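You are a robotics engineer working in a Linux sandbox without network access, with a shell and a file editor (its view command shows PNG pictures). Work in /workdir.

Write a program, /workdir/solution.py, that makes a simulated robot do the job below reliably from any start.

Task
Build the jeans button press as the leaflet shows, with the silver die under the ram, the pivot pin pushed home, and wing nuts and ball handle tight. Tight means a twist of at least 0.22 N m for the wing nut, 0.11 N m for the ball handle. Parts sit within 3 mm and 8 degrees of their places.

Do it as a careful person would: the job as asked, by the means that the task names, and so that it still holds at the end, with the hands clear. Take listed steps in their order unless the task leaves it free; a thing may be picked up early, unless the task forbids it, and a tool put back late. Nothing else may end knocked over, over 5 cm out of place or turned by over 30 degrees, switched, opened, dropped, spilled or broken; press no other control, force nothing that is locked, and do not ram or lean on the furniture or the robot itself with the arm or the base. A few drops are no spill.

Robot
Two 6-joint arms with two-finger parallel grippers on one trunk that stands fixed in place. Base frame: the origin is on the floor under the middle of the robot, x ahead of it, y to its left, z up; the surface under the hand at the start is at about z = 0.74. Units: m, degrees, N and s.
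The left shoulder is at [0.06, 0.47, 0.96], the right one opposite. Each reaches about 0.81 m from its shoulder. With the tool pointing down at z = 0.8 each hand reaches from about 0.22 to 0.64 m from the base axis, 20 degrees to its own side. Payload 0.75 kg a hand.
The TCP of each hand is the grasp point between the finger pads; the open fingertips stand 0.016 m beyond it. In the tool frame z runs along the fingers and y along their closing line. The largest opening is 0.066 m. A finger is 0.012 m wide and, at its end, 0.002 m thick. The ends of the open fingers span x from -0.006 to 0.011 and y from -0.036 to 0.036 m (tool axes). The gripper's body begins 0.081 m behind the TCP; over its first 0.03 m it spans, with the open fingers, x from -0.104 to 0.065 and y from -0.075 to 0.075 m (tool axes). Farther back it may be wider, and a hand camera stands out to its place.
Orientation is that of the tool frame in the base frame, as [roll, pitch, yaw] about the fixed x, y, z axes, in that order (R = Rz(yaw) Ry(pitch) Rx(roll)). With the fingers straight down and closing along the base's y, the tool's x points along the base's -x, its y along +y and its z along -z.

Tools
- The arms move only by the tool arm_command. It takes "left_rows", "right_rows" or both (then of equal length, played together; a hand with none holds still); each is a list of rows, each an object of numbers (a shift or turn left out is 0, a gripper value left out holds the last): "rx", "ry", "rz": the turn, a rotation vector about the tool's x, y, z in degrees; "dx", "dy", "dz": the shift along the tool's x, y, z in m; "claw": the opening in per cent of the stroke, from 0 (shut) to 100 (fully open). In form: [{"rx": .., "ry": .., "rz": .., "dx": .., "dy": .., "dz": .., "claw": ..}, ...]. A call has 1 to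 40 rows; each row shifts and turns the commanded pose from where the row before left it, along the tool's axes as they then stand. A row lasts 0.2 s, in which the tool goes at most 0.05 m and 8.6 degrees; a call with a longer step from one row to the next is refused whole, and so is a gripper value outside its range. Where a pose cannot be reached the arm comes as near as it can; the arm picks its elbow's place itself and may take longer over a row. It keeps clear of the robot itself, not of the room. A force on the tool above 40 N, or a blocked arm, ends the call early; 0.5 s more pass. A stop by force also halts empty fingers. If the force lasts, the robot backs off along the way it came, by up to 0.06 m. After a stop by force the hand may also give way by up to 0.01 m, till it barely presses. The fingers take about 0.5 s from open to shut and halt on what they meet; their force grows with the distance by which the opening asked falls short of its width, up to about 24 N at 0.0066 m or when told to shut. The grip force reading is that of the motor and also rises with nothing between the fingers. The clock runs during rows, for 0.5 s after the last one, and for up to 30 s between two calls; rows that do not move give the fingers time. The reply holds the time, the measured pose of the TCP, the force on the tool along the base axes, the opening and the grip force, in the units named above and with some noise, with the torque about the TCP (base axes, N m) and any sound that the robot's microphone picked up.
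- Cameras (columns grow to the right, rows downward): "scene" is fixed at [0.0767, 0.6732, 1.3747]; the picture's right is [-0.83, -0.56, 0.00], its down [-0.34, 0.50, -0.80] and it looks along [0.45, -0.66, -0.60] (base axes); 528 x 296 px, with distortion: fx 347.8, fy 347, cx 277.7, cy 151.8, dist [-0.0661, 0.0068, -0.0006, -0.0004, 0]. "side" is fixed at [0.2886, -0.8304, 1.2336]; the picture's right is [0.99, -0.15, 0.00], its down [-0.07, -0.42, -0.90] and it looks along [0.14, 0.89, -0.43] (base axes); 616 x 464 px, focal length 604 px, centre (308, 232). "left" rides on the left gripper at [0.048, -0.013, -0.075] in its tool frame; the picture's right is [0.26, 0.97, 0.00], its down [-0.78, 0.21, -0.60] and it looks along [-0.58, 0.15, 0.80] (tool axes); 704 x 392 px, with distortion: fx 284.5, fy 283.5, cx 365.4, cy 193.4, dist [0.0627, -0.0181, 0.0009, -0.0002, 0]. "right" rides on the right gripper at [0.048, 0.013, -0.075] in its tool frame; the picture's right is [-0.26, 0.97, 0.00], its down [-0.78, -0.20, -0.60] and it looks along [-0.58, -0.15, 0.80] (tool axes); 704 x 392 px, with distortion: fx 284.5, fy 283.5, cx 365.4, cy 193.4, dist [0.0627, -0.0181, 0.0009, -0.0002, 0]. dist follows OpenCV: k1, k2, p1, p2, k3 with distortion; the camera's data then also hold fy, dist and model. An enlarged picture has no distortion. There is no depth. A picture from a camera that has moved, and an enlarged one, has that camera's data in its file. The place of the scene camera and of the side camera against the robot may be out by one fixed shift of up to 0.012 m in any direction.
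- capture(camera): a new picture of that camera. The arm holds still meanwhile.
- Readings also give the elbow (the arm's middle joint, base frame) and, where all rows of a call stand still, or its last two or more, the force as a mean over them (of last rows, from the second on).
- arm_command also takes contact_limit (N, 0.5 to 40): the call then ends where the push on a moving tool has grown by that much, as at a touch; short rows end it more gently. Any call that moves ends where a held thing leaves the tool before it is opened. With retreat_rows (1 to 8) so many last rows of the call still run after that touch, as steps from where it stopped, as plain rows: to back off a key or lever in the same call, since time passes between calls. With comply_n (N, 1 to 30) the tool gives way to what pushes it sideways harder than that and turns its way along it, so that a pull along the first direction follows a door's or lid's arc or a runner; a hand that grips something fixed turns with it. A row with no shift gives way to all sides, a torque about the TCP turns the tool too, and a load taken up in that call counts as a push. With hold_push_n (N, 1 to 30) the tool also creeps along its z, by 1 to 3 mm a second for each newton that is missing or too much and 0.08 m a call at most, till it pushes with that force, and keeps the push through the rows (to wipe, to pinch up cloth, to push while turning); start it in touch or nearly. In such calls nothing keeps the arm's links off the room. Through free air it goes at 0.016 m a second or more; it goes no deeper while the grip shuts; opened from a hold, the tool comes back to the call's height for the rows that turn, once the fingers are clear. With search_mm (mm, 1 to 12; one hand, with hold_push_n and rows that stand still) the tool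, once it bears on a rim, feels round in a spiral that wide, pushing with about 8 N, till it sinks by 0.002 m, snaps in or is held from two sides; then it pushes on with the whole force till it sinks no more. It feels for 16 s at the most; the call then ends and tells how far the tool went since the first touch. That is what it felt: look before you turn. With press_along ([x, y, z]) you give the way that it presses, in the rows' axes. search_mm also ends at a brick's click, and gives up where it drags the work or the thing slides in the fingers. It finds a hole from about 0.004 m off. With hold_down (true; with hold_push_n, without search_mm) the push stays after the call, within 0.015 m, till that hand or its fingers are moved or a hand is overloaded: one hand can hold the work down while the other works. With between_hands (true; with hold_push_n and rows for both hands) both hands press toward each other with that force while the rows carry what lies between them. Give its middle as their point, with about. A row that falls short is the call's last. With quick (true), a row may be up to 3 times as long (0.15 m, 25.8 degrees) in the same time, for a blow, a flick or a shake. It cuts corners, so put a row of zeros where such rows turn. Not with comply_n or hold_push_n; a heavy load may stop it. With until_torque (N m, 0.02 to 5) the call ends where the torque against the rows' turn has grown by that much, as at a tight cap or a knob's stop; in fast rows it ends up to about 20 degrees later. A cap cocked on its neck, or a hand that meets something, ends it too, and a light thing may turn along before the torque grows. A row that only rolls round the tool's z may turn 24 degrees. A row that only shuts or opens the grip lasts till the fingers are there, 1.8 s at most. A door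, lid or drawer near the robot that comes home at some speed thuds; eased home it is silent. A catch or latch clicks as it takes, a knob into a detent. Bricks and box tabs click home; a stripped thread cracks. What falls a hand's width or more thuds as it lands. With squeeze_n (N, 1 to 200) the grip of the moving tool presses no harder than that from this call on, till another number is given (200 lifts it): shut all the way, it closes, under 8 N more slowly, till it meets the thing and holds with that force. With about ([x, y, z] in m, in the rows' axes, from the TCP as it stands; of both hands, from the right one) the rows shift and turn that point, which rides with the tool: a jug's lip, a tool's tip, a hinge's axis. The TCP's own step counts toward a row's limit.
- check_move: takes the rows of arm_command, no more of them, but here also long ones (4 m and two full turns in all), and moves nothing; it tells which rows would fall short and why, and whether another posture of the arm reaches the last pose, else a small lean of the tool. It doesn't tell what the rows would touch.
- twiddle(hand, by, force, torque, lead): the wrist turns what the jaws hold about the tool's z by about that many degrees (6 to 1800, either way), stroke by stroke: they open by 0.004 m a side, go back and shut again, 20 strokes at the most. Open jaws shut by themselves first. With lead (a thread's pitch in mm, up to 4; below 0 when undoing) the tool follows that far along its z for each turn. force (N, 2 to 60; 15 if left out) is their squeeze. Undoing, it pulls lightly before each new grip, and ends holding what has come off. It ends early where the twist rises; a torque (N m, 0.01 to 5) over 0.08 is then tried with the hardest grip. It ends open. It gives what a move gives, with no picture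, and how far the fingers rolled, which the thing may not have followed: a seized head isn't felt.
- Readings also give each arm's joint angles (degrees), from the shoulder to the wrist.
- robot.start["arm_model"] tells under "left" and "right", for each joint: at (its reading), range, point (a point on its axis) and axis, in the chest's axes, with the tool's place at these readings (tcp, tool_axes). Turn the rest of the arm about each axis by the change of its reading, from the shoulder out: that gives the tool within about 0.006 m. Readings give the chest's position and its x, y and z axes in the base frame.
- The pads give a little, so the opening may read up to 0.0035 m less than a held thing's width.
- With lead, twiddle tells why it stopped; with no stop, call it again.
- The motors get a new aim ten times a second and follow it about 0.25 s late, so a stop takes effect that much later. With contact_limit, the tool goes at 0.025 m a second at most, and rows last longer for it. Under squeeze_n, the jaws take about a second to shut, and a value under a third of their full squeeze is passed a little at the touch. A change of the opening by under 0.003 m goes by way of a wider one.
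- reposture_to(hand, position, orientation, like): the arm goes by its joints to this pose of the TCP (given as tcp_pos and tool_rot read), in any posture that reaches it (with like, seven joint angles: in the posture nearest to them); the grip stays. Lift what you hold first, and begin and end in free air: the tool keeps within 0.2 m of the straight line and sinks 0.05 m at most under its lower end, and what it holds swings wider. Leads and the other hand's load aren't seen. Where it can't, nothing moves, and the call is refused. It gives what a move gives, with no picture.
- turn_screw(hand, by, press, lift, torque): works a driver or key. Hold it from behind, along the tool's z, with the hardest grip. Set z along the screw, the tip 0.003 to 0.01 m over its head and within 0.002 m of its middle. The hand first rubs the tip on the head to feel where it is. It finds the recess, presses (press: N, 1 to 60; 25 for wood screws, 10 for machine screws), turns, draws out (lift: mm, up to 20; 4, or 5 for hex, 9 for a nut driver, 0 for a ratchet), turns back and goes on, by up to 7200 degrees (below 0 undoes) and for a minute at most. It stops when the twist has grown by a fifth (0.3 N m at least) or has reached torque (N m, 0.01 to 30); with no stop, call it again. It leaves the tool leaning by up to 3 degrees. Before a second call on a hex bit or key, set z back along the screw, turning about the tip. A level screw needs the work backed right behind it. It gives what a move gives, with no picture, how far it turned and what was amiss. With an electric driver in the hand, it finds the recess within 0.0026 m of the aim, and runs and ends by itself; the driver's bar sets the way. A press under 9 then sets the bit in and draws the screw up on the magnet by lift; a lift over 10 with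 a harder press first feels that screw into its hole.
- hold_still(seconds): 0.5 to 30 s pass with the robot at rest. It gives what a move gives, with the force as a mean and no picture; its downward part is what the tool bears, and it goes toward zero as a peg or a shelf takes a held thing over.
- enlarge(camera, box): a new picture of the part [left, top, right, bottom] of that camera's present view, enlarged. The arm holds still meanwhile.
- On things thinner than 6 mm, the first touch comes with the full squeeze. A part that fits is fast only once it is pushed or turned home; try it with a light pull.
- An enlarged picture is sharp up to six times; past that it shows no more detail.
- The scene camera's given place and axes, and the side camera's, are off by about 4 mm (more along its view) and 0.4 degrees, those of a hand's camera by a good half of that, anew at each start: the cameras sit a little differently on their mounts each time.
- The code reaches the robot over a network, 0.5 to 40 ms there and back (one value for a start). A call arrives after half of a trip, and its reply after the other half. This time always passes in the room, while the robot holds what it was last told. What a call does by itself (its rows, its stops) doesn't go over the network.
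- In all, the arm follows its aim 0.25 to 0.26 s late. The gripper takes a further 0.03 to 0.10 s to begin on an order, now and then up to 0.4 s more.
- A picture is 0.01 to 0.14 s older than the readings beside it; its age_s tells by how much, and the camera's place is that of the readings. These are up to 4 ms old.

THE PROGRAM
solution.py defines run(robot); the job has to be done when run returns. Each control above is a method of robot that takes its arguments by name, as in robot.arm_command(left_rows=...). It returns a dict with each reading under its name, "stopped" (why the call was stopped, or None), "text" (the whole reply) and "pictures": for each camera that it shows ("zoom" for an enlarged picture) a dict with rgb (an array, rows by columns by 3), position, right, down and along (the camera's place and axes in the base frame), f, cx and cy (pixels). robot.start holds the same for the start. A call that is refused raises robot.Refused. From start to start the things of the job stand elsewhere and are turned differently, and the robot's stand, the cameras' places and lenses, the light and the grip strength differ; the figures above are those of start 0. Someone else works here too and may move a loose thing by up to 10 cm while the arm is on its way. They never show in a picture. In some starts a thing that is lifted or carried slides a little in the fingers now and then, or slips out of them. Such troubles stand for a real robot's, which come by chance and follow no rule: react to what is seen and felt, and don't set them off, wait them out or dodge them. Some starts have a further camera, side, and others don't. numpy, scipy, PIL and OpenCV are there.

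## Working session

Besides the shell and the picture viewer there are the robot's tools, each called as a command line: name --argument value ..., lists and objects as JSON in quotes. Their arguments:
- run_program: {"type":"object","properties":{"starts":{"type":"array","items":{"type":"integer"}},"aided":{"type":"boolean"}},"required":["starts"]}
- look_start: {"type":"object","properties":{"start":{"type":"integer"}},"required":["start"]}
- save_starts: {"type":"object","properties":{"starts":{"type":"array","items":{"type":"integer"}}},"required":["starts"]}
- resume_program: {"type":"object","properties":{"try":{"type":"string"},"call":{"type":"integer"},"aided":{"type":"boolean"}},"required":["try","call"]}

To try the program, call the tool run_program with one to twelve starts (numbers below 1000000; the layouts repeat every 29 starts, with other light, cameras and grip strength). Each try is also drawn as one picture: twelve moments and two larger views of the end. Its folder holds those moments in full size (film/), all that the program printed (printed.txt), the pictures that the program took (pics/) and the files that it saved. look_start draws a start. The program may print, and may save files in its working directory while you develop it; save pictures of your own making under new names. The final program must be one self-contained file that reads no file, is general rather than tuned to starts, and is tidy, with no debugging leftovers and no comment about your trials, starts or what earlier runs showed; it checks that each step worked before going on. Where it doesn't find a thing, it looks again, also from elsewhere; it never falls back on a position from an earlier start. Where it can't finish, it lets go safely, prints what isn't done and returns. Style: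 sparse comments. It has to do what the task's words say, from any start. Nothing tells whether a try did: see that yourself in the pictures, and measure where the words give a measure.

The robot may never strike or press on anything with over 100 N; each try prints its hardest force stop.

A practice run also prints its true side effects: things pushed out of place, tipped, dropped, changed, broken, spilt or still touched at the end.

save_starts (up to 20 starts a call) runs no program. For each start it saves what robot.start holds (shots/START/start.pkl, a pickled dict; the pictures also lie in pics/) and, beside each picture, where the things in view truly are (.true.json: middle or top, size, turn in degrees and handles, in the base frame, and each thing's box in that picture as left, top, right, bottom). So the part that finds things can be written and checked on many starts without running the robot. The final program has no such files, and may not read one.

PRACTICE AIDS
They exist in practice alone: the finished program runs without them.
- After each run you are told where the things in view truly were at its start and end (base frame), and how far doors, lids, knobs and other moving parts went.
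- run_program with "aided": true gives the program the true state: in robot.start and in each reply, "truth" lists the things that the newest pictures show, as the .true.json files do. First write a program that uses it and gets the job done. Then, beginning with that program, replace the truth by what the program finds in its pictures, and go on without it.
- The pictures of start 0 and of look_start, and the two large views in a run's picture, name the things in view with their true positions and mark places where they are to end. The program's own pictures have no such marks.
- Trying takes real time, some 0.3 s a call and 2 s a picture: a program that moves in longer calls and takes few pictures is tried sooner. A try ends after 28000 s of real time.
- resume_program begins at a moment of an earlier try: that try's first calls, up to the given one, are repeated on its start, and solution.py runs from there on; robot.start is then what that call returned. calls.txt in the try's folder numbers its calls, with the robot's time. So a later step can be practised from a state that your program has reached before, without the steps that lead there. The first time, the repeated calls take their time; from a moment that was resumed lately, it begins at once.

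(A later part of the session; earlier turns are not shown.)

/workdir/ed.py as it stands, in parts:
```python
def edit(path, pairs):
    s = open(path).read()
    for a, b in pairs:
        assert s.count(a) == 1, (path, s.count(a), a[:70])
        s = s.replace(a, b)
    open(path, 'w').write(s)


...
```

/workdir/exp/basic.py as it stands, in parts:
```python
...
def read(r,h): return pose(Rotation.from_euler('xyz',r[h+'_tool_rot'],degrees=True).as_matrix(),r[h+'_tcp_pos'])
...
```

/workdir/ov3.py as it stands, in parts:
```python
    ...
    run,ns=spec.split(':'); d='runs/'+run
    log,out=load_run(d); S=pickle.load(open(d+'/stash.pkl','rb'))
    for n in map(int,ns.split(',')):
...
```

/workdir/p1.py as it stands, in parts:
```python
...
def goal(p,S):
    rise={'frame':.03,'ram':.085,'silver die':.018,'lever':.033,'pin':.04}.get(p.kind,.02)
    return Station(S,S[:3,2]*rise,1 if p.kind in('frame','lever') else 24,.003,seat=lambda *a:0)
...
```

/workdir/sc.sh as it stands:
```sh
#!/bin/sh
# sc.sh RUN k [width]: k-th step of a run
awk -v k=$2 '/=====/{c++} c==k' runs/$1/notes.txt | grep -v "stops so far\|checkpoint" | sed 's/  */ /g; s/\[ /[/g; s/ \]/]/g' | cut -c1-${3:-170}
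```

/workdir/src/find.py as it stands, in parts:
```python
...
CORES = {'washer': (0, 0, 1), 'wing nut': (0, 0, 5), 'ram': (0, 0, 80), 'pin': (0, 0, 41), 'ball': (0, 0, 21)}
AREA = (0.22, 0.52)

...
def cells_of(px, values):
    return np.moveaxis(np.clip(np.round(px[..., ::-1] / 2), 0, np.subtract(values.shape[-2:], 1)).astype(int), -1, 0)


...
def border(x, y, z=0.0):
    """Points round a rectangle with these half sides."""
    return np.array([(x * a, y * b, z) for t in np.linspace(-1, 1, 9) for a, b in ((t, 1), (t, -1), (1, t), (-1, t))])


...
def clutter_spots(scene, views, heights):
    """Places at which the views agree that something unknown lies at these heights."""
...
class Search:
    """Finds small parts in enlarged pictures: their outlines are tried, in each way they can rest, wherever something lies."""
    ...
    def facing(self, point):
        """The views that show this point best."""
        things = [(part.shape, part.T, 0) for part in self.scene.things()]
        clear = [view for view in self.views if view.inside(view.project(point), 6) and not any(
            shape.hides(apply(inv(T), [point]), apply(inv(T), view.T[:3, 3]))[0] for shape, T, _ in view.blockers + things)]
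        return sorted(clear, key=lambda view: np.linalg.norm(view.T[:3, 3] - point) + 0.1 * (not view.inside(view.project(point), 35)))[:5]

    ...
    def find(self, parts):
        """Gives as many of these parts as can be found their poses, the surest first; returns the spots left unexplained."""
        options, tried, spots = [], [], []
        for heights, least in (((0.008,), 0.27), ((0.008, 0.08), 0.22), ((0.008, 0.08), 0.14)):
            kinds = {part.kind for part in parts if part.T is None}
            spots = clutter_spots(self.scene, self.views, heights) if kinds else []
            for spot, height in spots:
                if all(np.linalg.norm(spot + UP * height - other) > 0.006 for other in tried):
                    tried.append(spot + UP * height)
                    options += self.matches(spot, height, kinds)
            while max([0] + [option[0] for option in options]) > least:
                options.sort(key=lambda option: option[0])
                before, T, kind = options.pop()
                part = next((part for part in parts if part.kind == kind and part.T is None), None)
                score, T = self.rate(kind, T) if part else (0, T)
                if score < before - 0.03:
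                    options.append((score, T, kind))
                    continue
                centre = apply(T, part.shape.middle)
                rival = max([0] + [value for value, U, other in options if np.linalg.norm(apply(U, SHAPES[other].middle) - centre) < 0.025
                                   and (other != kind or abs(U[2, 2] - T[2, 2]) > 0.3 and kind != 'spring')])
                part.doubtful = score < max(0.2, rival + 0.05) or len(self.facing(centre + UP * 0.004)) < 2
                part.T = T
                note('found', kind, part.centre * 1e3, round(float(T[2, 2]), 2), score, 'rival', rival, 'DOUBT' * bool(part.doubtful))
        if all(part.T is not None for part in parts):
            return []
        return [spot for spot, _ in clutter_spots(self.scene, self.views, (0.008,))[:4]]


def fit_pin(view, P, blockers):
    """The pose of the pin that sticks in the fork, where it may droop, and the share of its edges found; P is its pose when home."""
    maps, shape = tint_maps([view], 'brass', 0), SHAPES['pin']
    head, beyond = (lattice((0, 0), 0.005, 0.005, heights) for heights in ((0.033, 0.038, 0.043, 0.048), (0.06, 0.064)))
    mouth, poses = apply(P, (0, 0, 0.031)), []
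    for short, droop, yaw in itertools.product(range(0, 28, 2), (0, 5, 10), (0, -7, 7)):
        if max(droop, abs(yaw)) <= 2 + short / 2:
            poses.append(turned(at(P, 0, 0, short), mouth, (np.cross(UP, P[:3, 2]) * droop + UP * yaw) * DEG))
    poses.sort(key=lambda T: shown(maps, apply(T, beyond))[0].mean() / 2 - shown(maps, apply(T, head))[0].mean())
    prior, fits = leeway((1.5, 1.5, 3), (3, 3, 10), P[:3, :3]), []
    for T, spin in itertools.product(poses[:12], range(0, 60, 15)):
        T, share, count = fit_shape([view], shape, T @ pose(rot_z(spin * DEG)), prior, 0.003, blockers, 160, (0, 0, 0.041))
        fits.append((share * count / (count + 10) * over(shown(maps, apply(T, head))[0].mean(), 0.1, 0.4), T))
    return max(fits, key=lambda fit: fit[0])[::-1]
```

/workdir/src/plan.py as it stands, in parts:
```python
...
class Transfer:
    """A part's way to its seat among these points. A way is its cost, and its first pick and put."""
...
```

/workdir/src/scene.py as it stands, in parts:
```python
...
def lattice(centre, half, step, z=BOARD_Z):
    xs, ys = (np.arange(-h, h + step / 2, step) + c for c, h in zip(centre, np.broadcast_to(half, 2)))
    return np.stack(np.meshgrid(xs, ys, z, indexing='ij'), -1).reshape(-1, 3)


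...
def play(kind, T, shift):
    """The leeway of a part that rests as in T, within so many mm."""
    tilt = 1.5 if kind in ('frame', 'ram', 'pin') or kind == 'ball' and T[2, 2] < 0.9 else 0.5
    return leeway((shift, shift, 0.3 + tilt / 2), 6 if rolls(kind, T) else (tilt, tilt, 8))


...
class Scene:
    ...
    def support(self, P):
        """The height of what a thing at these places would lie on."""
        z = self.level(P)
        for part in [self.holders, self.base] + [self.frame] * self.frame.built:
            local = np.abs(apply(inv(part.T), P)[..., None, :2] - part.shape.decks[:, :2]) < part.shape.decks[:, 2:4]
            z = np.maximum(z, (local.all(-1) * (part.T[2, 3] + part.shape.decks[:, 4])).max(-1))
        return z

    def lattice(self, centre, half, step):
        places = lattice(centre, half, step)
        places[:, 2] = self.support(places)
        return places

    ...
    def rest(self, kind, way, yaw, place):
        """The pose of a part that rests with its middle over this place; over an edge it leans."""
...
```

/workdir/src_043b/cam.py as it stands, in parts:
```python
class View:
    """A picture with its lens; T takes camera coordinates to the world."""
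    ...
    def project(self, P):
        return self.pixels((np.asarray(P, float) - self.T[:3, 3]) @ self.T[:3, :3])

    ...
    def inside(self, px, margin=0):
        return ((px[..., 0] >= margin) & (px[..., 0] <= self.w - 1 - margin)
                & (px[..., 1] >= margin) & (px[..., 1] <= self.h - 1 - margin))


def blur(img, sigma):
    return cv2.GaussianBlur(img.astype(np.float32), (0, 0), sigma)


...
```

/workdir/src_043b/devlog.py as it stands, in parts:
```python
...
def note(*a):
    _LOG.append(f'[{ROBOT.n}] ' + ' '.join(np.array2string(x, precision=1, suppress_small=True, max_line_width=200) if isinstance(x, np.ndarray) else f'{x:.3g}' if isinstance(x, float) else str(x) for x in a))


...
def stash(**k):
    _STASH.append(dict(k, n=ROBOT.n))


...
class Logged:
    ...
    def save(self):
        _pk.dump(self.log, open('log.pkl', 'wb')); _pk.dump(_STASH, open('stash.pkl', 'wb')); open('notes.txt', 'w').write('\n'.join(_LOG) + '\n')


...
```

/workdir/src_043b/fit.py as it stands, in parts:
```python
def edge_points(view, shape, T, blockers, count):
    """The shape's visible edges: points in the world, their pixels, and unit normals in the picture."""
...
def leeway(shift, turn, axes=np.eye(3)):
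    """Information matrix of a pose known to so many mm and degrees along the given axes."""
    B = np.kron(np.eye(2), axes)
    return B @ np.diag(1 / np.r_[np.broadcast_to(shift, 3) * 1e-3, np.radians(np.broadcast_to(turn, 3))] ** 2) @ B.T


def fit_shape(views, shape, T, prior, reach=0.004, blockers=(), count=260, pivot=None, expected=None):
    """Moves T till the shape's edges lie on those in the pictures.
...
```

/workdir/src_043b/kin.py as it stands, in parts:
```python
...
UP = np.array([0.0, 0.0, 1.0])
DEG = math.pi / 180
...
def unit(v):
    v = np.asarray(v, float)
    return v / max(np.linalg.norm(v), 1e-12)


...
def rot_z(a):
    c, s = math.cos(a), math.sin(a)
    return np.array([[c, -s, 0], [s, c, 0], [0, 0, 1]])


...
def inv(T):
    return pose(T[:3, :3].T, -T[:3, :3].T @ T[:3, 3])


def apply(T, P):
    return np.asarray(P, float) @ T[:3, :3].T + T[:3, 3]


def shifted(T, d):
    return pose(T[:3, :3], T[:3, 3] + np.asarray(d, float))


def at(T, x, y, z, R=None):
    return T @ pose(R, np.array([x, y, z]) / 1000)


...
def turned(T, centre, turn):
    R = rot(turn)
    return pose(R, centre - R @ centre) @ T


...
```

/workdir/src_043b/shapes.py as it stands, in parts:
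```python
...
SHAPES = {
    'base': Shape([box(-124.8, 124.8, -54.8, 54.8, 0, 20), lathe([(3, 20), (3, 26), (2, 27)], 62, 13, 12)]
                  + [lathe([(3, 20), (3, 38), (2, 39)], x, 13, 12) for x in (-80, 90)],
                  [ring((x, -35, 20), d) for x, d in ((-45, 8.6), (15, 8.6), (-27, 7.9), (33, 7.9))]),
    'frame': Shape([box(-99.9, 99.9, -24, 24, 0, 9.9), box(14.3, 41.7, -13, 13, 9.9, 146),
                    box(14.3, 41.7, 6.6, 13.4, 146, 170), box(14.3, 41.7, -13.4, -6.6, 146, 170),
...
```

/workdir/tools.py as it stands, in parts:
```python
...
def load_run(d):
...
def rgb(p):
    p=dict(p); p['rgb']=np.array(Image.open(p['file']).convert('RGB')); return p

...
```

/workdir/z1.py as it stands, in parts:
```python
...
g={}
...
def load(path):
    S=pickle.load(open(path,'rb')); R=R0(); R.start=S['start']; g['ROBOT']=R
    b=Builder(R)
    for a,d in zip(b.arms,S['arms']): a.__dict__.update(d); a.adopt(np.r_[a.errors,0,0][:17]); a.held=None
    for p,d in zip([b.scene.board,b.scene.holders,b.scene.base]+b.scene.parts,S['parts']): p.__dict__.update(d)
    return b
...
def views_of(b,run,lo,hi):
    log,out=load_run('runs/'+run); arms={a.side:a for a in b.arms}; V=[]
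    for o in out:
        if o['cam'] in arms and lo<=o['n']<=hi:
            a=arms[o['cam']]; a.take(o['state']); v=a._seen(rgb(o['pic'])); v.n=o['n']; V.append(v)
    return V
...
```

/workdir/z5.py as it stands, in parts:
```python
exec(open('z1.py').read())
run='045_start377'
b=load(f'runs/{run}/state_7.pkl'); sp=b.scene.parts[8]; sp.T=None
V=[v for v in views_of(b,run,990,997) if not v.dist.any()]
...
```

```bash
cd /workdir; export OMP_NUM_THREADS=1; cat > z6.py <<'E'
exec(open('z1.py').read())
import cv2
tiles=[]
for run,ns in (('045_start378',(859,866,871)),('045_start389',None),('045_start382',None),('045_start393',None),('045_start386',None)):
    d='runs/'+run; log,out=load_run(d); St=pickle.load(open(d+'/stash.pkl','rb'))
    ents=[s for s in St if s.get('kind')=='spring' and s.get('views') and s['T0'][2,3]>.87 and abs(s['T0'][2,3]-.877)<.006]
    ents=[s for s in ents if ns and s['views'][0][1] in ns] or ents[-1:]
    for s in ents:
        T,n=s['views'][0]; o=[o for o in out if o['n']==n][0]; v=View(rgb(o['pic'])); v.T=T; v.blockers=[]
        P=s['T0']; F=at(P,30.2,0,-109); fr=[f for f in St if f.get('kind')=='frame' and f.get('views') and f['views'][0][1]<=n][-1]['T']
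        bl=[(SHAPES['frame'],fr,-.0002)]; sh=SHAPES['spring']; t=time.time()
        starts=[P]+[turned(shifted(P,u*far),P[:3,3]+u*(far+.0092),np.cross(UP,u)*lean*DEG) for lean,far in ((14,0),(28,-.001),(40,-.003)) for u in [rot_z(k*math.pi/6)[:,0] for k in range(12)]]
        fits=[fit_shape([v],sh,U,leeway(1.5,(4,4,4)),.003,bl) for U in starts]
        best=sorted(fits,key=lambda f:-f[1]*f[2]/(f[2]+15))[:3]
        print(run,n,'upright',round(fits[0][1],2),'tilt %.0f'%math.degrees(math.acos(fits[0][0][2,2])),[(round(f[1],2),f[2],round(math.degrees(math.acos(f[0][2,2]))),(apply(f[0],sh.middle)-apply(P,sh.middle))*1e3) for f in best],round(time.time()-t,1))
        im=cv2.resize(v.rgb,None,fx=.55,fy=.55,interpolation=cv2.INTER_AREA)
        for q in (edge_points(v,sh,best[0][0],bl,250)[1]+.5)*.55-.5: cv2.circle(im,(int(q[0]*16),int(q[1]*16)),12,(255,0,0),-1,cv2.LINE_AA,4)
        cv2.putText(im,f'{run[-3:]} {n}',(5,14),0,.5,(255,255,0),1); tiles.append(cv2.resize(im,(387,215)))
while len(tiles)%4: tiles.append(tiles[0]*0)
Image.fromarray(np.vstack([np.hstack(tiles[i:i+4]) for i in range(0,len(tiles),4)])).save('tmp/ov2.png')
E
python z6.py
```

```text
045_start378 859 upright 0.2 tilt 7 [(0.62, 169, 44, array([-3.7,  5.4,  2. ])), (0.58, 128, 28, array([-3. ,  6.7,  1.6])), (0.56, 125, 28, array([-2.5,  6.3,  0.4]))] 0.5
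045_start378 866 upright 0.29 tilt 12 [(0.57, 161, 46, array([-6.5,  5.5,  2.7])), (0.53, 128, 25, array([-7.1,  3.6,  1.4])), (0.51, 147, 39, array([-6.4,  3.1,  2.4]))] 0.4
045_start378 871 upright 0.29 tilt 4 [(0.44, 147, 28, array([-2.4, -5.8,  3.7])), (0.4, 154, 26, array([-4.2,  1.3,  3.3])), (0.4, 181, 40, array([-5.8,  5.3,  3.2]))] 0.4
045_start389 922 upright 0.49 tilt 2 [(0.53, 182, 32, array([-1.9,  3.7,  2.3])), (0.49, 132, 20, array([-1.5,  3.2,  1.1])), (0.49, 126, 2, array([-0.1,  0.9, -0.1]))] 0.5
045_start382 845 upright 0.74 tilt 3 [(0.74, 126, 3, array([-0.6,  1. , -1.5])), (0.6, 152, 25, array([-1. ,  5.1,  3.9])), (0.61, 128, 12, array([-1.4,  2.5,  0.2]))] 0.5
045_start393 784 upright 0.79 tilt 11 [(0.79, 128, 11, array([-0.5,  0.8, -2.9])), (0.65, 129, 13, array([-1.5, -0.1,  1. ])), (0.63, 131, 13, array([-1.3,  1.5,  1.2]))] 0.5
045_start386 857 upright 0.74 tilt 10 [(0.74, 130, 10, array([-1.8,  1.3, -0.8])), (0.68, 147, 25, array([-3.1,  2.6,  1.6])), (0.68, 126, 6, array([-2. ,  1.5, -1.8]))] 0.5
```

View /workdir/tmp/ov2.png

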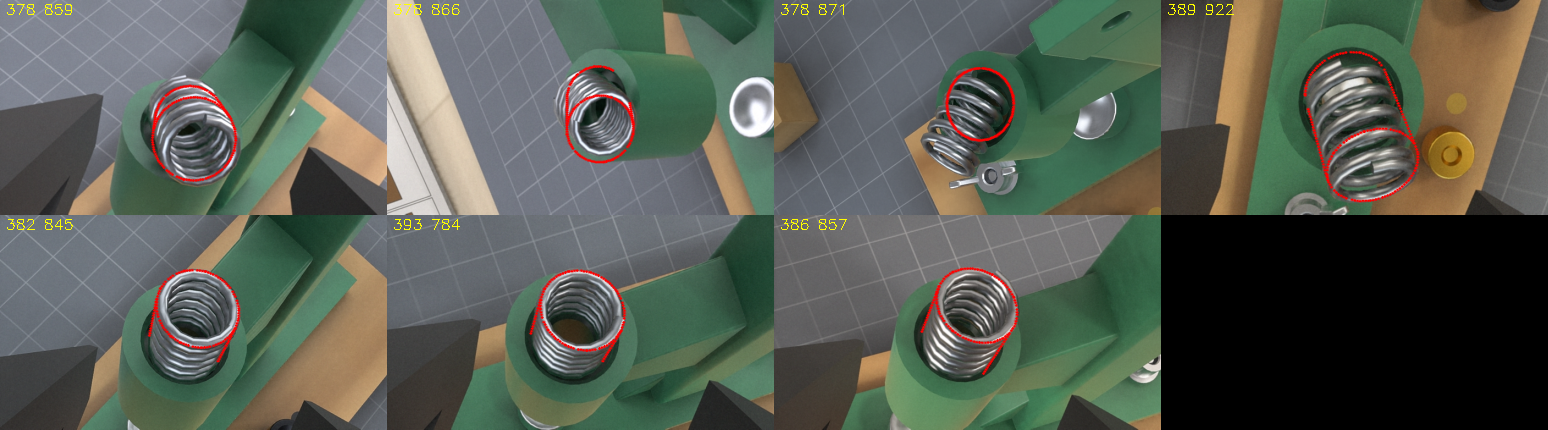

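```bash
cd /workdir; export OMP_NUM_THREADS=1; cat src/fit.py | sed -n 1,82p; sed -n 8,62p src/find.py; ./sc.sh 045_start389 9 150 | head -20
```

```text
def edge_points(view, shape, T, blockers, count):
    """The shape's visible edges: points in the world, their pixels, and unit normals in the picture."""
    eye = view.T[:3, 3]
    P, along = shape.outline(apply(inv(T), eye), count * (8 if shape.radius > 0.06 else 1))
    P, along = apply(T, P), along @ T[:3, :3].T
    px = view.project(P)
    keep = view.inside(px, 3) & ((P - eye) @ view.T[:3, 2] > 0.02)
    keep &= np.diff(np.floor(np.cumsum(keep) * min(1, count / (keep.sum() + 1e-9))), prepend=0) > 0
    for other, place, grow in [(shape, T, -0.0002)] + list(blockers) + view.blockers:
        if keep.any():
            back = inv(place)
            keep[keep] = ~other.hides(apply(back, P[keep]), apply(back, eye), grow)
    P, px = P[keep], px[keep]
    d = view.project(P + along[keep] * 1e-4) - px
    return P, px, d[:, ::-1] * [1, -1] / (np.linalg.norm(d, axis=1, keepdims=True) + 1e-9)


def edges_near(view, px, normal, reach, most=4):
    """Offsets along each normal at which the picture has an edge, and how clear these edges are."""
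    coarse = max(1.0, reach / 14)
    step = 0.7 * coarse
    offsets = np.arange(-int(reach / step) - 2, int(reach / step) + 3) * step
    line = px[:, None] + offsets[:, None] * normal[:, None]
    side = (normal[:, ::-1] * [1, -1])[:, None] * 1.6 * coarse
    one, two, three = view.colours(np.array([line - side, line, line + side]), 0.7 * coarse)
    mean = (one + two + three) / 3
    level = np.sqrt(mean[:, 1:-1].mean(2) / 120 + 0.15)
    across = np.linalg.norm(mean[:, 2:] - mean[:, :-2], axis=2) / level
    slant = np.linalg.norm(one - three, axis=2)[:, 1:-1] * (step / 1.6 / coarse) / level
    lo, mid, hi = across[:, :-2], across[:, 1:-1], across[:, 2:]
    clear = mid ** 2 / (mid ** 2 + 12 ** 2 + 12 * slant[:, 1:-1] ** 2) * ((mid > lo) & (mid >= hi))
    where = offsets[2:-2] + step * np.clip(0.5 * (lo - hi) / np.minimum(lo - 2 * mid + hi, -1e-6), -0.5, 0.5)
    clear = clear * view.inside(line[:, 2:-2], 1) * (0.5 + 0.5 * mid / (mid.max(1, keepdims=True) + 1e-6))
    best = np.argsort(-clear, axis=1)[:, :most]
    return np.take_along_axis(where, best, 1), np.take_along_axis(clear, best, 1)


def leeway(shift, turn, axes=np.eye(3)):
    """Information matrix of a pose known to so many mm and degrees along the given axes."""
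    B = np.kron(np.eye(2), axes)
    return B @ np.diag(1 / np.r_[np.broadcast_to(shift, 3) * 1e-3, np.radians(np.broadcast_to(turn, 3))] ** 2) @ B.T


def fit_shape(views, shape, T, prior, reach=0.004, blockers=(), count=260, pivot=None, expected=None):
    """Moves T till the shape's edges lie on those in the pictures.

    Returns the pose, the share of the edges that were found, and how many were in view.
    """
    pivot = shape.middle if pivot is None else np.asarray(pivot, float)
    expected = T if expected is None else expected
    share, total = 0.0, 0
    for span in (reach, reach * 0.6, max(reach * 0.25, 0.0006), 0.0005):
        centre = apply(T, pivot)
        rows = []
        for view in views:
            P, px, normal = edge_points(view, shape, T, blockers, count)
            if len(P) < 4:
                continue
            slope = np.column_stack([np.sum((view.project(P + e * 1e-5) - px) * normal, 1) for e in np.eye(3)]) * 1e5
            width = max(span * view.f[0] / np.linalg.norm(centre - view.T[:3, 3]), 2.0)
            rows.append((np.hstack([slope, np.cross(P - centre, slope)]), *edges_near(view, px, normal, width * 1.3),
                         np.full(len(P), width), np.full(len(P), max(0.7, 0.00015 * np.linalg.norm(slope, axis=1).mean()))))
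        if not rows:
            return T, 0.0, 0
        J, where, clear, width, floor = (np.concatenate(column) for column in zip(*rows))
        off = np.r_[centre - apply(expected, pivot), rotvec(T[:3, :3] @ expected[:3, :3].T)]
        x = np.zeros(6)
        for part in (0.6, 0.5, 0.4, 0.3, 0.25, 0.2):
            sigma = np.maximum(width * part, floor)
            miss = where - (J @ x)[:, None]
            like = clear * np.exp(-0.5 * (miss / sigma[:, None]) ** 2)
            like /= like.sum(1, keepdims=True) + 0.15
            w = like.sum(1) / (2.5 * floor * np.sqrt(sigma / floor)) ** 2
            pull = np.sum(like * miss, 1) / (like.sum(1) + 1e-9)
            x += np.linalg.solve((J.T * w) @ J + prior, J.T @ (w * pull) - prior @ (off + x))
        R = rot(x[3:])
        T = pose(R, centre + x[:3] - R @ centre) @ T
        miss = (where - (J @ x)[:, None]) / (1.6 * floor[:, None])
        share, total = float(np.mean(np.max(np.minimum(clear * 1.6, 1) * np.exp(-0.5 * miss ** 2), 1))), len(J)
    return T, share, total

def over(value, low, high):
    return np.clip((value - low) / (high - low), 0, 1)


def tints(rgb, grey):
    """How surely each pixel has each of the colours that tell things apart."""
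    rgb = rgb.astype(np.float32) / grey
    level = rgb.mean(-1)
    r, g, b = np.moveaxis(rgb, -1, 0) / (level + 0.05)
    red = np.maximum(over(r - g, 0.7, 1.0), over(r - g, 0.5, 0.7) * (1 - over(g - b, 0.1, 0.2)))
    green, orange = over(np.minimum(g - r, 2 * (g - b)), 0.08, 0.2), over(r - b, 0.3, 0.7) * (1 - red)
    return {'green': green, 'red': red, 'brass': over(g - b, 0.55, 0.8) * (1 - red),
            'orange': orange, 'press': np.maximum(orange, green), 'grey': 1 - over(np.abs(r - b), 0.12, 0.25),
            'black': 1 - over(level, 0.4, 0.55), 'dark': 1 - over(level, 0.65, 0.85)}


def chart(view, values, valid):
    """A map of values over a picture, and of where they count, at half its size."""
    return view, values[::2, ::2].copy(), valid[::2, ::2].copy()


def tint_maps(views, tint, darkest=45, screens=()):
    """Maps of a colour; they count wherever it is light enough, and behind the screens only where the colour shows."""
    maps = []
    for view in views:
        values = blur(tints(view.rgb, view.grey)[tint], 1.5)
        maps.append(chart(view, values, (view.rgb.max(2) >= darkest) & ~covered(view, view.blockers) & ~(covered(view, screens) & (values < 0.5))))
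    return maps


def cells_of(px, values):
    return np.moveaxis(np.clip(np.round(px[..., ::-1] / 2), 0, np.subtract(values.shape[-2:], 1)).astype(int), -1, 0)


def covered(view, things):
    """The pixels behind which these things lie."""
    mask = np.zeros((view.h, view.w), np.uint8)
    for shape, T, _ in things:
        for solid in shape.solids:
            C = apply(inv(view.T) @ T, solid.corners)
            C = np.vstack([C[:, None] + (C - C[:, None]) * k / 8 for k in range(8)]).reshape(-1, 3) if C[:, 2].min() < 0.01 else C
            px = view.pixels(C[C[:, 2] >= 0.01])
            if len(px) > 2:
                cv2.fillConvexPoly(mask, cv2.convexHull(np.clip(px, -2e4, 2e4).astype(np.int32)), 1)
    return cv2.dilate(mask, np.ones((9, 9), np.uint8)) > 0


def shown(maps, P):
    """The mean of the maps over the views that show these points, and the number of those views."""
    total, seen = np.zeros(P.shape[:-1]), np.zeros(P.shape[:-1])
    for view, values, valid in maps:
        px = view.project(P)
        v, u = cells_of(px, values)
        valid = view.inside(px) & valid[v, u]
[866] ===== spring clock 1309
[866] plan spring ('left', ((0, 0, 17), (0, 1, 0)), 10, 1) 0.122 True
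[866] go left 1 [-47.7 23.2 109.1 -12.4 53.7 -44.3]
[869] fit spring [1.1 0.9 -0.5] [0.5 0. -0.8] 0.762 172 1
[882] width 18.2 of 18.4 off [-0.6 0.9 -0.1]
[884] gauge spring [-0.4 -0.3 1.2] [-1.5 -2.7 -0.3] 0.72 3
[884] go left 3 [-30.5 33.4 68. -11.8 72.7 -122.5]
[886] gauge spring [-0.6 0.2 0.3] [-0.9 -1. -0.2] 0.704 3
[888] aim [-0.2 -0.5 0.5] [0.1 -0. -0.] 0.779 357 1
[888] aim frame [0. 0. -0.2] [0. 0.1 0.2] 0.764 386
[913] probe 1.7/10.6T 1.9/9.9T 0.8/10.5 0.6/8.6 0.2/7.3 0.2/5.8 0.7/3.4T 1.1/3.0T 0.7/3.4T 0.4/3.7 0.7/3.7T 0.7/2.4T 0.6/2.4T 0.6/2.5T 1.8/1.8T 1.1/2.
[918] press 0.5/2.9 0.6/2.4 0.6/1.9 0.8/1.1 1.0/1.1 1.0/1.0 turn [-0.3 -0.5 1.2]
[920] let go [0.2 0.4 0.2] 38.4
[922] fit spring [-0.5 1. 0.] [-0. -0.1 1.6] 0.475 129 2
```

```bash
cd /workdir; export OMP_NUM_THREADS=1; cat > z7.py <<'E'
exec(open('z1.py').read())
import cv2
run='045_start377'
b=load(f'runs/{run}/state_7.pkl'); sp=b.scene.parts[8]; sp.T=None; sh=sp.shape
V=[v for v in views_of(b,run,990,1030) if not v.dist.any() and v.inside(v.project(np.array([.572,.287,.755])),30)]
tiles=[]
print([v.n for v in V])
for v in V[:8]:
    fits=[]
    for yaw in range(0,180,15):
        for dx,dy in ((0,0),(4,0),(-4,0),(0,4),(0,-4)):
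            T=b.scene.rest('spring',(0,90),yaw*DEG,np.array([.570+dx/1e3,.287+dy/1e3,.746]))
            fits.append(fit_shape([v],sh,T,play('spring',T,2),.003,[],120))
    fits.sort(key=lambda f:-f[1])
    print(v.n,[(round(f[1],2),round(math.degrees(math.atan2(f[0][1,2],f[0][0,2]))),np.round(apply(f[0],sh.middle)[:2]*1e3)) for f in fits[:3]])
    c=v.project(apply(fits[0][0],sh.middle)).astype(int); im=np.pad(v.rgb,((90,90),(90,90),(0,0)))[c[1]:c[1]+180,c[0]:c[0]+180]; im=cv2.resize(np.ascontiguousarray(im),None,fx=2,fy=2)
    for q in (edge_points(v,sh,fits[0][0],[],150)[1]-c+90.5)*2: cv2.circle(im,(int(q[0]),int(q[1])),1,(255,0,0),-1)
    tiles.append(im)
while len(tiles)%4: tiles.append(tiles[0]*0)
Image.fromarray(np.vstack([np.hstack(tiles[i:i+4]) for i in range(0,len(tiles),4)])).save('tmp/ov2.png')
run='045_start378'; d='runs/'+run; log,out=load_run(d); St=pickle.load(open(d+'/stash.pkl','rb')); W=[]
for s in [s for s in St if s.get('kind')=='spring' and s.get('views') and s['views'][0][1] in (859,866,871)]:
    T,n=s['views'][0]; o=[o for o in out if o['n']==n][0]; v=View(rgb(o['pic'])); v.blockers=[]
    fr=[f for f in St if f.get('kind')=='frame' and f.get('views') and f['views'][0][1]<=n][-1]['T']
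    if not W: F=fr
    v.T=F@inv(fr)@T; W.append(v)
P=at(F,-30.2,0,109)
starts=[P]+[turned(shifted(P,u*far),P[:3,3]+u*(far+.0092),np.cross(UP,u)*lean*DEG) for lean,far in ((18,-.002),(30,-.005),(42,-.004),(55,-.006)) for u in [rot_z(k*math.pi/6)[:,0] for k in range(12)]]
fits=[fit_shape(W,sh,U,leeway(2,(5,5,4)),.003,[(SHAPES['frame'],F,-.0002)]) for U in starts]
for k in np.argsort([-f[1] for f in fits])[:6]: f=fits[k]; print(k,round(f[1],2),f[2],round(math.degrees(math.acos(f[0][2,2]))),f[0][:2,2],(apply(f[0],sh.middle)-apply(P,sh.middle))*1e3)
E
python z7.py
```

```text
[994, 997, 1000, 1003, 1006, 1009, 1012, 1015, 1023]
994 [(0.36, 70, array([571., 282.])), (0.33, -5, array([574., 286.])), (0.33, 164, array([574., 287.]))]
997 [(0.41, 0, array([571., 294.])), (0.37, 86, array([571., 283.])), (0.36, 76, array([573., 287.]))]
1000 [(0.33, 74, array([570., 284.])), (0.32, -3, array([574., 286.])), (0.31, 71, array([574., 286.]))]
1003 [(0.69, 76, array([570., 292.])), (0.66, 65, array([571., 290.])), (0.65, 161, array([570., 291.]))]
1006 [(0.47, 157, array([574., 288.])), (0.47, 156, array([574., 288.])), (0.46, 157, array([572., 289.]))]
1009 [(0.4, 67, array([574., 289.])), (0.4, 68, array([574., 289.])), (0.37, 64, array([571., 292.]))]
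1012 [(0.62, 136, array([573., 286.])), (0.62, 138, array([574., 286.])), (0.61, 147, array([573., 286.]))]
1015 [(0.52, 164, array([576., 288.])), (0.51, 63, array([575., 288.])), (0.45, 68, array([575., 288.]))]
41 0.45 531 51 [-0.5  0.6] [-4.   5.3  1.2]
29 0.4 513 46 [-0.4  0.6] [-4.4  5.9  2. ]
30 0.36 498 40 [-0.6  0.3] [-6.2  4.7  4.3]
42 0.34 542 50 [-0.6  0.4] [-6.3  4.6  3.2]
18 0.33 446 31 [-0.5  0.2] [-3.2  0.3  2.3]
22 0.3 554 33 [-0.2 -0.5] [-2.4 -3.8  5.1]
```

View /workdir/tmp/ov2.png

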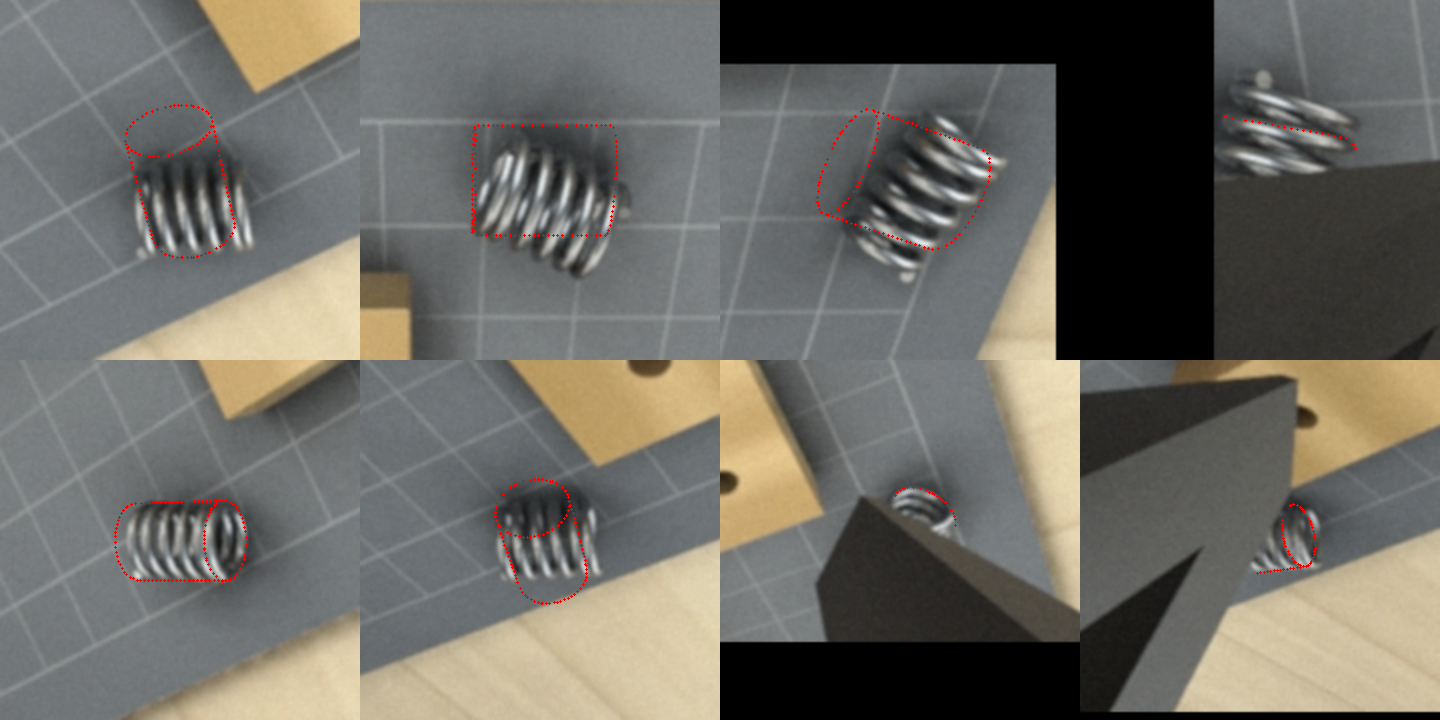

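```bash
cd /workdir; export OMP_NUM_THREADS=1; cp -r src src_045; grep -n "class Setback" -A12 src/arm.py; grep -n "spring" src/plan.py src/scene.py | cut -c1-160; grep -n "def border" -A5 src/find.py; grep -n "def rest" -A4 src/scene.py
python - <<'E'
from ed import edit
edit('src/find.py', [
("def fit_pin(view, P, blockers):", '''def fit_coils(scene, views, near, yaws):
    """The pose of a spring on its side near that place, told by the stripes of its coils, and how clear these are."""
    inner, outer, best = lattice((0, 0), (0.01, 0.006), 0.002, 0.0092), border(0.0165, 0.0135, 0.0092), (0, 0, near)
    places = lattice(near, 0.015, 0.0015, scene.support(near))
    maps = [blur(tensor / (tensor[..., :1] + tensor[..., 2:] + 100), 2)[::2, ::2] for tensor in map(coarse_gradients, views)]
    for yaw in yaws:
        R, total = rot_z(yaw), np.zeros(len(places))
        for view, tensor in zip(views, maps):
            c, s = unit(view.project(near + R[:, 0] * 0.001) - view.project(near))
            along = tensor @ (c * c, 2 * c * s, s * s)
            for points, values in ((inner, along - tensor @ (s * s, -2 * c * s, c * c)), (outer, -along)):
                total += values[tuple(cells_of(view.project(places[:, None] + points @ R.T), values))].mean(1) / len(views)
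        if total.max() > best[0]:
            best = total.max(), yaw, places[total.argmax()]
    return scene.rest('spring', (0, 90), *best[1:]), best[0]


def fit_leaning(views, P, blockers):
    """The pose of the spring in its pocket, where it may lean on the rim, and the share of its edges found; P is its pose when upright."""
    starts = [P] + [turned(shifted(P, -way * back), P[:3, 3] + way * (0.0092 - back), np.cross(UP, way) * lean * DEG)
                    for lean, back in ((18, 0.002), (30, 0.005), (42, 0.004), (55, 0.006))
                    for way in (rot_z(yaw * DEG)[:, 0] for yaw in range(0, 360, 20))]
    return max((fit_shape(views, SHAPES['spring'], T, leeway(2, (5, 5, 4)), 0.003, blockers)[:2] for T in starts), key=lambda fit: fit[1])


def fit_pin(view, P, blockers):'''),
('''        if all(part.T is not None for part in parts):
            return []
        return [spot for spot, _ in clutter_spots(self.scene, self.views, (0.008,))[:4]]
''', '''        spots = [spot for spot, _ in clutter_spots(self.scene, self.views, (0.008,))] if any(part.T is None for part in parts) else []
        for part in parts:
            if part.T is None and part.kind == 'spring':
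                part.T = self.fallen_spring(spots[:12])
        return spots[:4] if any(part.T is None for part in parts) else []

    def fallen_spring(self, spots):
        """The pose of a spring on its side at one of these spots, with its top end toward the robot, or None."""
        sights = [(spot, self.facing(spot + UP * 0.009)[:3]) for spot in spots]
        fits = [fit_coils(self.scene, views, spot, np.radians(range(90, 270, 10))) for spot, views in sights if len(views) > 1]
        note('coils', [(np.round(T[:2, 3] * 1e3), round(clear, 2)) for T, clear in fits])
        T, clear = max(fits, key=lambda fit: fit[1], default=(None, 0))
        return T if clear > COILS else None
'''),
("AREA = (0.22, 0.52)", "AREA, COILS = (0.22, 0.52), 0.2"),
])
E
cat > z8.py <<'E'
exec(open('z1.py').read())
run='045_start377'
b=load(f'runs/{run}/state_7.pkl'); sp=b.scene.parts[8]; sp.T=None; sh=sp.shape
A=[v for v in views_of(b,run,990,1110) if not v.dist.any()]
for v in [v for v in A if v.inside(v.project(np.array([.572,.287,.755])),30)][:7]:
    T,c=fit_coils(b.scene,[v],np.array([.568,.284,.746]),np.radians(range(90,270,10)))
    print(v.n,round(c,2),round(math.degrees(math.atan2(T[1,2],T[0,2]))),np.round(apply(T,sh.middle)*1e3))
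for lo,hi in ((990,997),(1051,1110)):
    t=time.time(); S=Search(b.scene,[v for v in A if lo<=v.n<=hi]); T=S.fallen_spring([s for s,_ in clutter_spots(b.scene,S.views,(0.008,))][:12])
    print(g['_LOG'][-1].replace('array',''), T is not None and (round(math.degrees(math.atan2(T[1,2],T[0,2]))),apply(T,sh.middle)*1e3), round(time.time()-t,1))
if T is not None:
    sp.T=T; t=time.time(); tr=Transfer(b.scene,b.arms,sp,b.scene.points(sp)); c,p,q=tr.best(); print('plan',c,p and (p.hold.arm.side,p.hold.pitch/DEG),q in tr.goal.stances.values(),time.time()-t)
E
python z8.py
```

```text
7:class Setback(Exception):
8-    """A step did not work and has to be taken up again."""
9-
10-
11-class Halted(Setback):
12-    """A move was ended early by the robot."""
13-
14-
15-class Parted(Halted):
16-    """A move was ended because the fingers came away from something that they only touched."""
17-
18-
19-def weights(across, tilt, way=UP, along=None, twist=None):
src/scene.py:12:    'spring': [((0, 0, 17), Y, 18.4, 5, 0)],
src/scene.py:26:    'spring': [(0, 0), (0, 90)],
src/scene.py:36:    'spring': [((0, 0), 0), ((0, 90), 2)], 'ram': [((0, 86), 0)], 'lever': [((0, 0), 0), ((90, 0), 2), ((-90, 0), 2), ((34, 0), 3), ((-34, 0), 3
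src/scene.py:88:                                              'black die', 'spring', 'ram', 'lever', 'pin', 'ball')]
75:def border(x, y, z=0.0):
76-    """Points round a rectangle with these half sides."""
77-    return np.array([(x * a, y * b, z) for t in np.linspace(-1, 1, 9) for a, b in ((t, 1), (t, -1), (1, t), (-1, t))])
78-
79-
80-def spot_base(views, near=(0.48, 0), within=(0.16, 0.3), tint='orange'):
139:    def rest(self, kind, way, yaw, place):
140-        """The pose of a part that rests with its middle over this place; over an edge it leans."""
141-        T = shifted(lying(kind, way, yaw), (*place[:2], self.support(place)))
142-        if kind in MASS:
143-            P, centre = apply(T, SHAPES[kind].skin), apply(T, MASS[kind][1])
994 0.54 160 [572. 290. 755.]
997 0.42 160 [572. 288. 755.]
1000 0.46 160 [574. 290. 755.]
1003 0.28 150 [577. 287. 755.]
1006 0.29 160 [578. 288. 755.]
1009 0.39 180 [577. 293. 755.]
1012 0.15 160 [559. 294. 755.]
[0] coils [(([585., 285.]), 0.47), (([604., 172.]), 0.07), (([517., 246.]), 0.06), (([473., 288.]), 0.11), (([454., 262.]), 0.08), (([475., 288.]), 0.11), (([489., 263.]), 0.11), (([512., 263.]), 0.11)] (160, array([572.5, 289. , 755.2])) 2.5
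[0] coils [(([552., -59.]), 0.05), (([614., 178.]), 0.13), (([526., 309.]), 0.11), (([341.,  79.]), 0.28), (([ 736., -161.]), 0.22), (([547.,  61.]), 0.1), (([474., -90.]), 0.04), (([638., -40.]), 0.26), (([514., 254.]), 0.07)] (180, array([328.5,  78.5, 763.2])) 9.0
plan 1.1231755513078159 ('left', 70.0) True 0.8915846347808838
```

```bash
cd /workdir; grep -B7 -A6 "SETBACK stopped (right" runs/045_start398/notes.txt | grep -v "stops so far" | sed 's/  */ /g' | cut -c1-170; echo ...; grep -B6 -A2 "SETBACK stopped in row 11 (right" runs/045_start378/notes.txt | grep -v "stops so far" | sed 's/  */ /g' | cut -c1-170; echo; for r in runs/045_* runs/043_*; do b=$(basename $r); for k in 2 3; do ./sc.sh $b $k 200 | grep -A1 "let go" | grep "fit washer" | head -1| sed 's/.*fit washer //; s/\] \[.*\]/]/' | tr '\n' '|'; done; done | cut -c1-1500
```

```text
[524] width 32.8 of 33.6 off [-0.6 -0.1 0. ]
[526] gauge wing nut [ 0. 0.1 -0.1] [-0.3 -0.6 0.8] 0.67 3
[526] go right 3 [25.7 55.3 52.1 33.6 69. 93.2]
[528] gauge wing nut [-0.1 0.1 -0. ] [ 0.6 -0.8 -0.3] 0.648 3
[530] aim [-0.4 0.1 1. ] [-0.7 -0. -0.4] 0.753 445 1
[530] aim base [ 0.2 -0.5 -0. ] [ 0.1 -0.1 0.4] 0.958 288
[546] SETBACK stopped (right hand): the force on the tool passed its limit at 40 N (the readings are from after the stop); the commanded pose is now the measured one 
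[550] pull [0. 0. 8.] moved [-0.3 0.2 10. ] seen 10
[551] followed 0.0351 0.754 before 0.701
...
[64] go right 1 [ 28. 52.3 63.9 36. 28.8 114.5]
[67] fit lever [ 0.3 0.6 -0.1] [-0.5 0.9 -0.1] 0.834 202 1
[75] width 11.5 of 11.6 off [ 3.4 6.7 -3.8]
[77] gauge lever [-0.5 0.2 0.2] [-0. -0.1 -0.4] 0.925 1
[77] go right 2 [ 1.6 52.9 66. 46.3 45.6 97.8]
[78] SETBACK stopped in row 11 (right hand): the arm was blocked; the commanded pose is now the measured one 

[-0.9 -0.1 1.8] 0.98 253 1|[-1.3 -0.5 1.9] 0.982 246 1|[-0.5 -0.2 1.] 0.849 243 1|[0. -0.4 1.8] 0.961 259 1|[-0.6 0. 1.5] 0.773 244 1|[-0.1 0.1 1.5] 0.941 250 1|[-0.8 -0.3 0.6] 0.938 242 1|[-0. -0.8 1.] 0.99 246 1|[-0.1 0.3 1.4] 0.85 243 1|[-0.4 -0.4 1.4] 0.972 259 1|[-0.6 0.5 1.6] 0.816 242 1|[-0.1 -1.2 1.2] 0.986 242 1|[-0.4 -0.4 1.2] 0.803 243 1|[-1. 0. 1.1] 0.952 242 1|[0.4 0.6 1.1] 0.988 247 1|[-0.3 0.1 1.9] 0.963 259 1|[-0.7 0.2 2.] 0.965 257 1|[-0.7 0.1 2.1] 0.989 259 1|[-1. 0.6 4.3] 0.382 249 2|[0.5 -0.3 0.9] 0.989 244 1|[-0.6 0.9 0.4] 0.81 243 1|[-0.6 0.3 1.7] 0.976 259 1|[-0.6 -0.3 1.4] 0.983 259 1|[-0.3 -0.7 1.] 0.975 252 1|[-1.3 -0.4 1.7] 0.958 245 1|[-0.5 0.6 2.2] 0.964 259 1|[-0.7 -0.3 1.5] 0.989 259 1|[0.5 -0.3 1.4] 0.969 247 1|[0.2 -0.4 1.8] 0.977 259 1|[0.4 -0.5 1.3] 0.99 246 1|[-1. -0.1 1.6] 0.745 238 1|[-0.7 0.2 1.3] 0.935 259 1|[-0.4 0.4 0.6] 0.986 259 1|[-0.5 -0.7 1.] 0.984 253 1|[-0.6 0.1 1.] 0.752 244 1|[-0.7 0.8 1.4] 0.955 243 1|[-0.1 0.6 1.] 0.967 247 1|[0.4 -0.2 0.6] 0.91 248 1|[-1. 0.1 1.8] 0.975 253 1|[-0.3 -0.1 1.8] 0.951 259 1|[-0.1 0.5 1.7] 0.951 257 1|[-0.4 -0.7 1.] 0.979 259 1|[-0.4 -0.4 1.1] 0.953 259 1|[-0.3 -0.3 0.9] 0.861 243 1|[-0.8 0.1 1.3] 0.789 245 1|[-0.6 0.2 1.4] 0.957 243 1|[-0.6 -0.2 1.] 0.93 244 1|[0.3 0.4 1.5] 0.958 259 1|
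```

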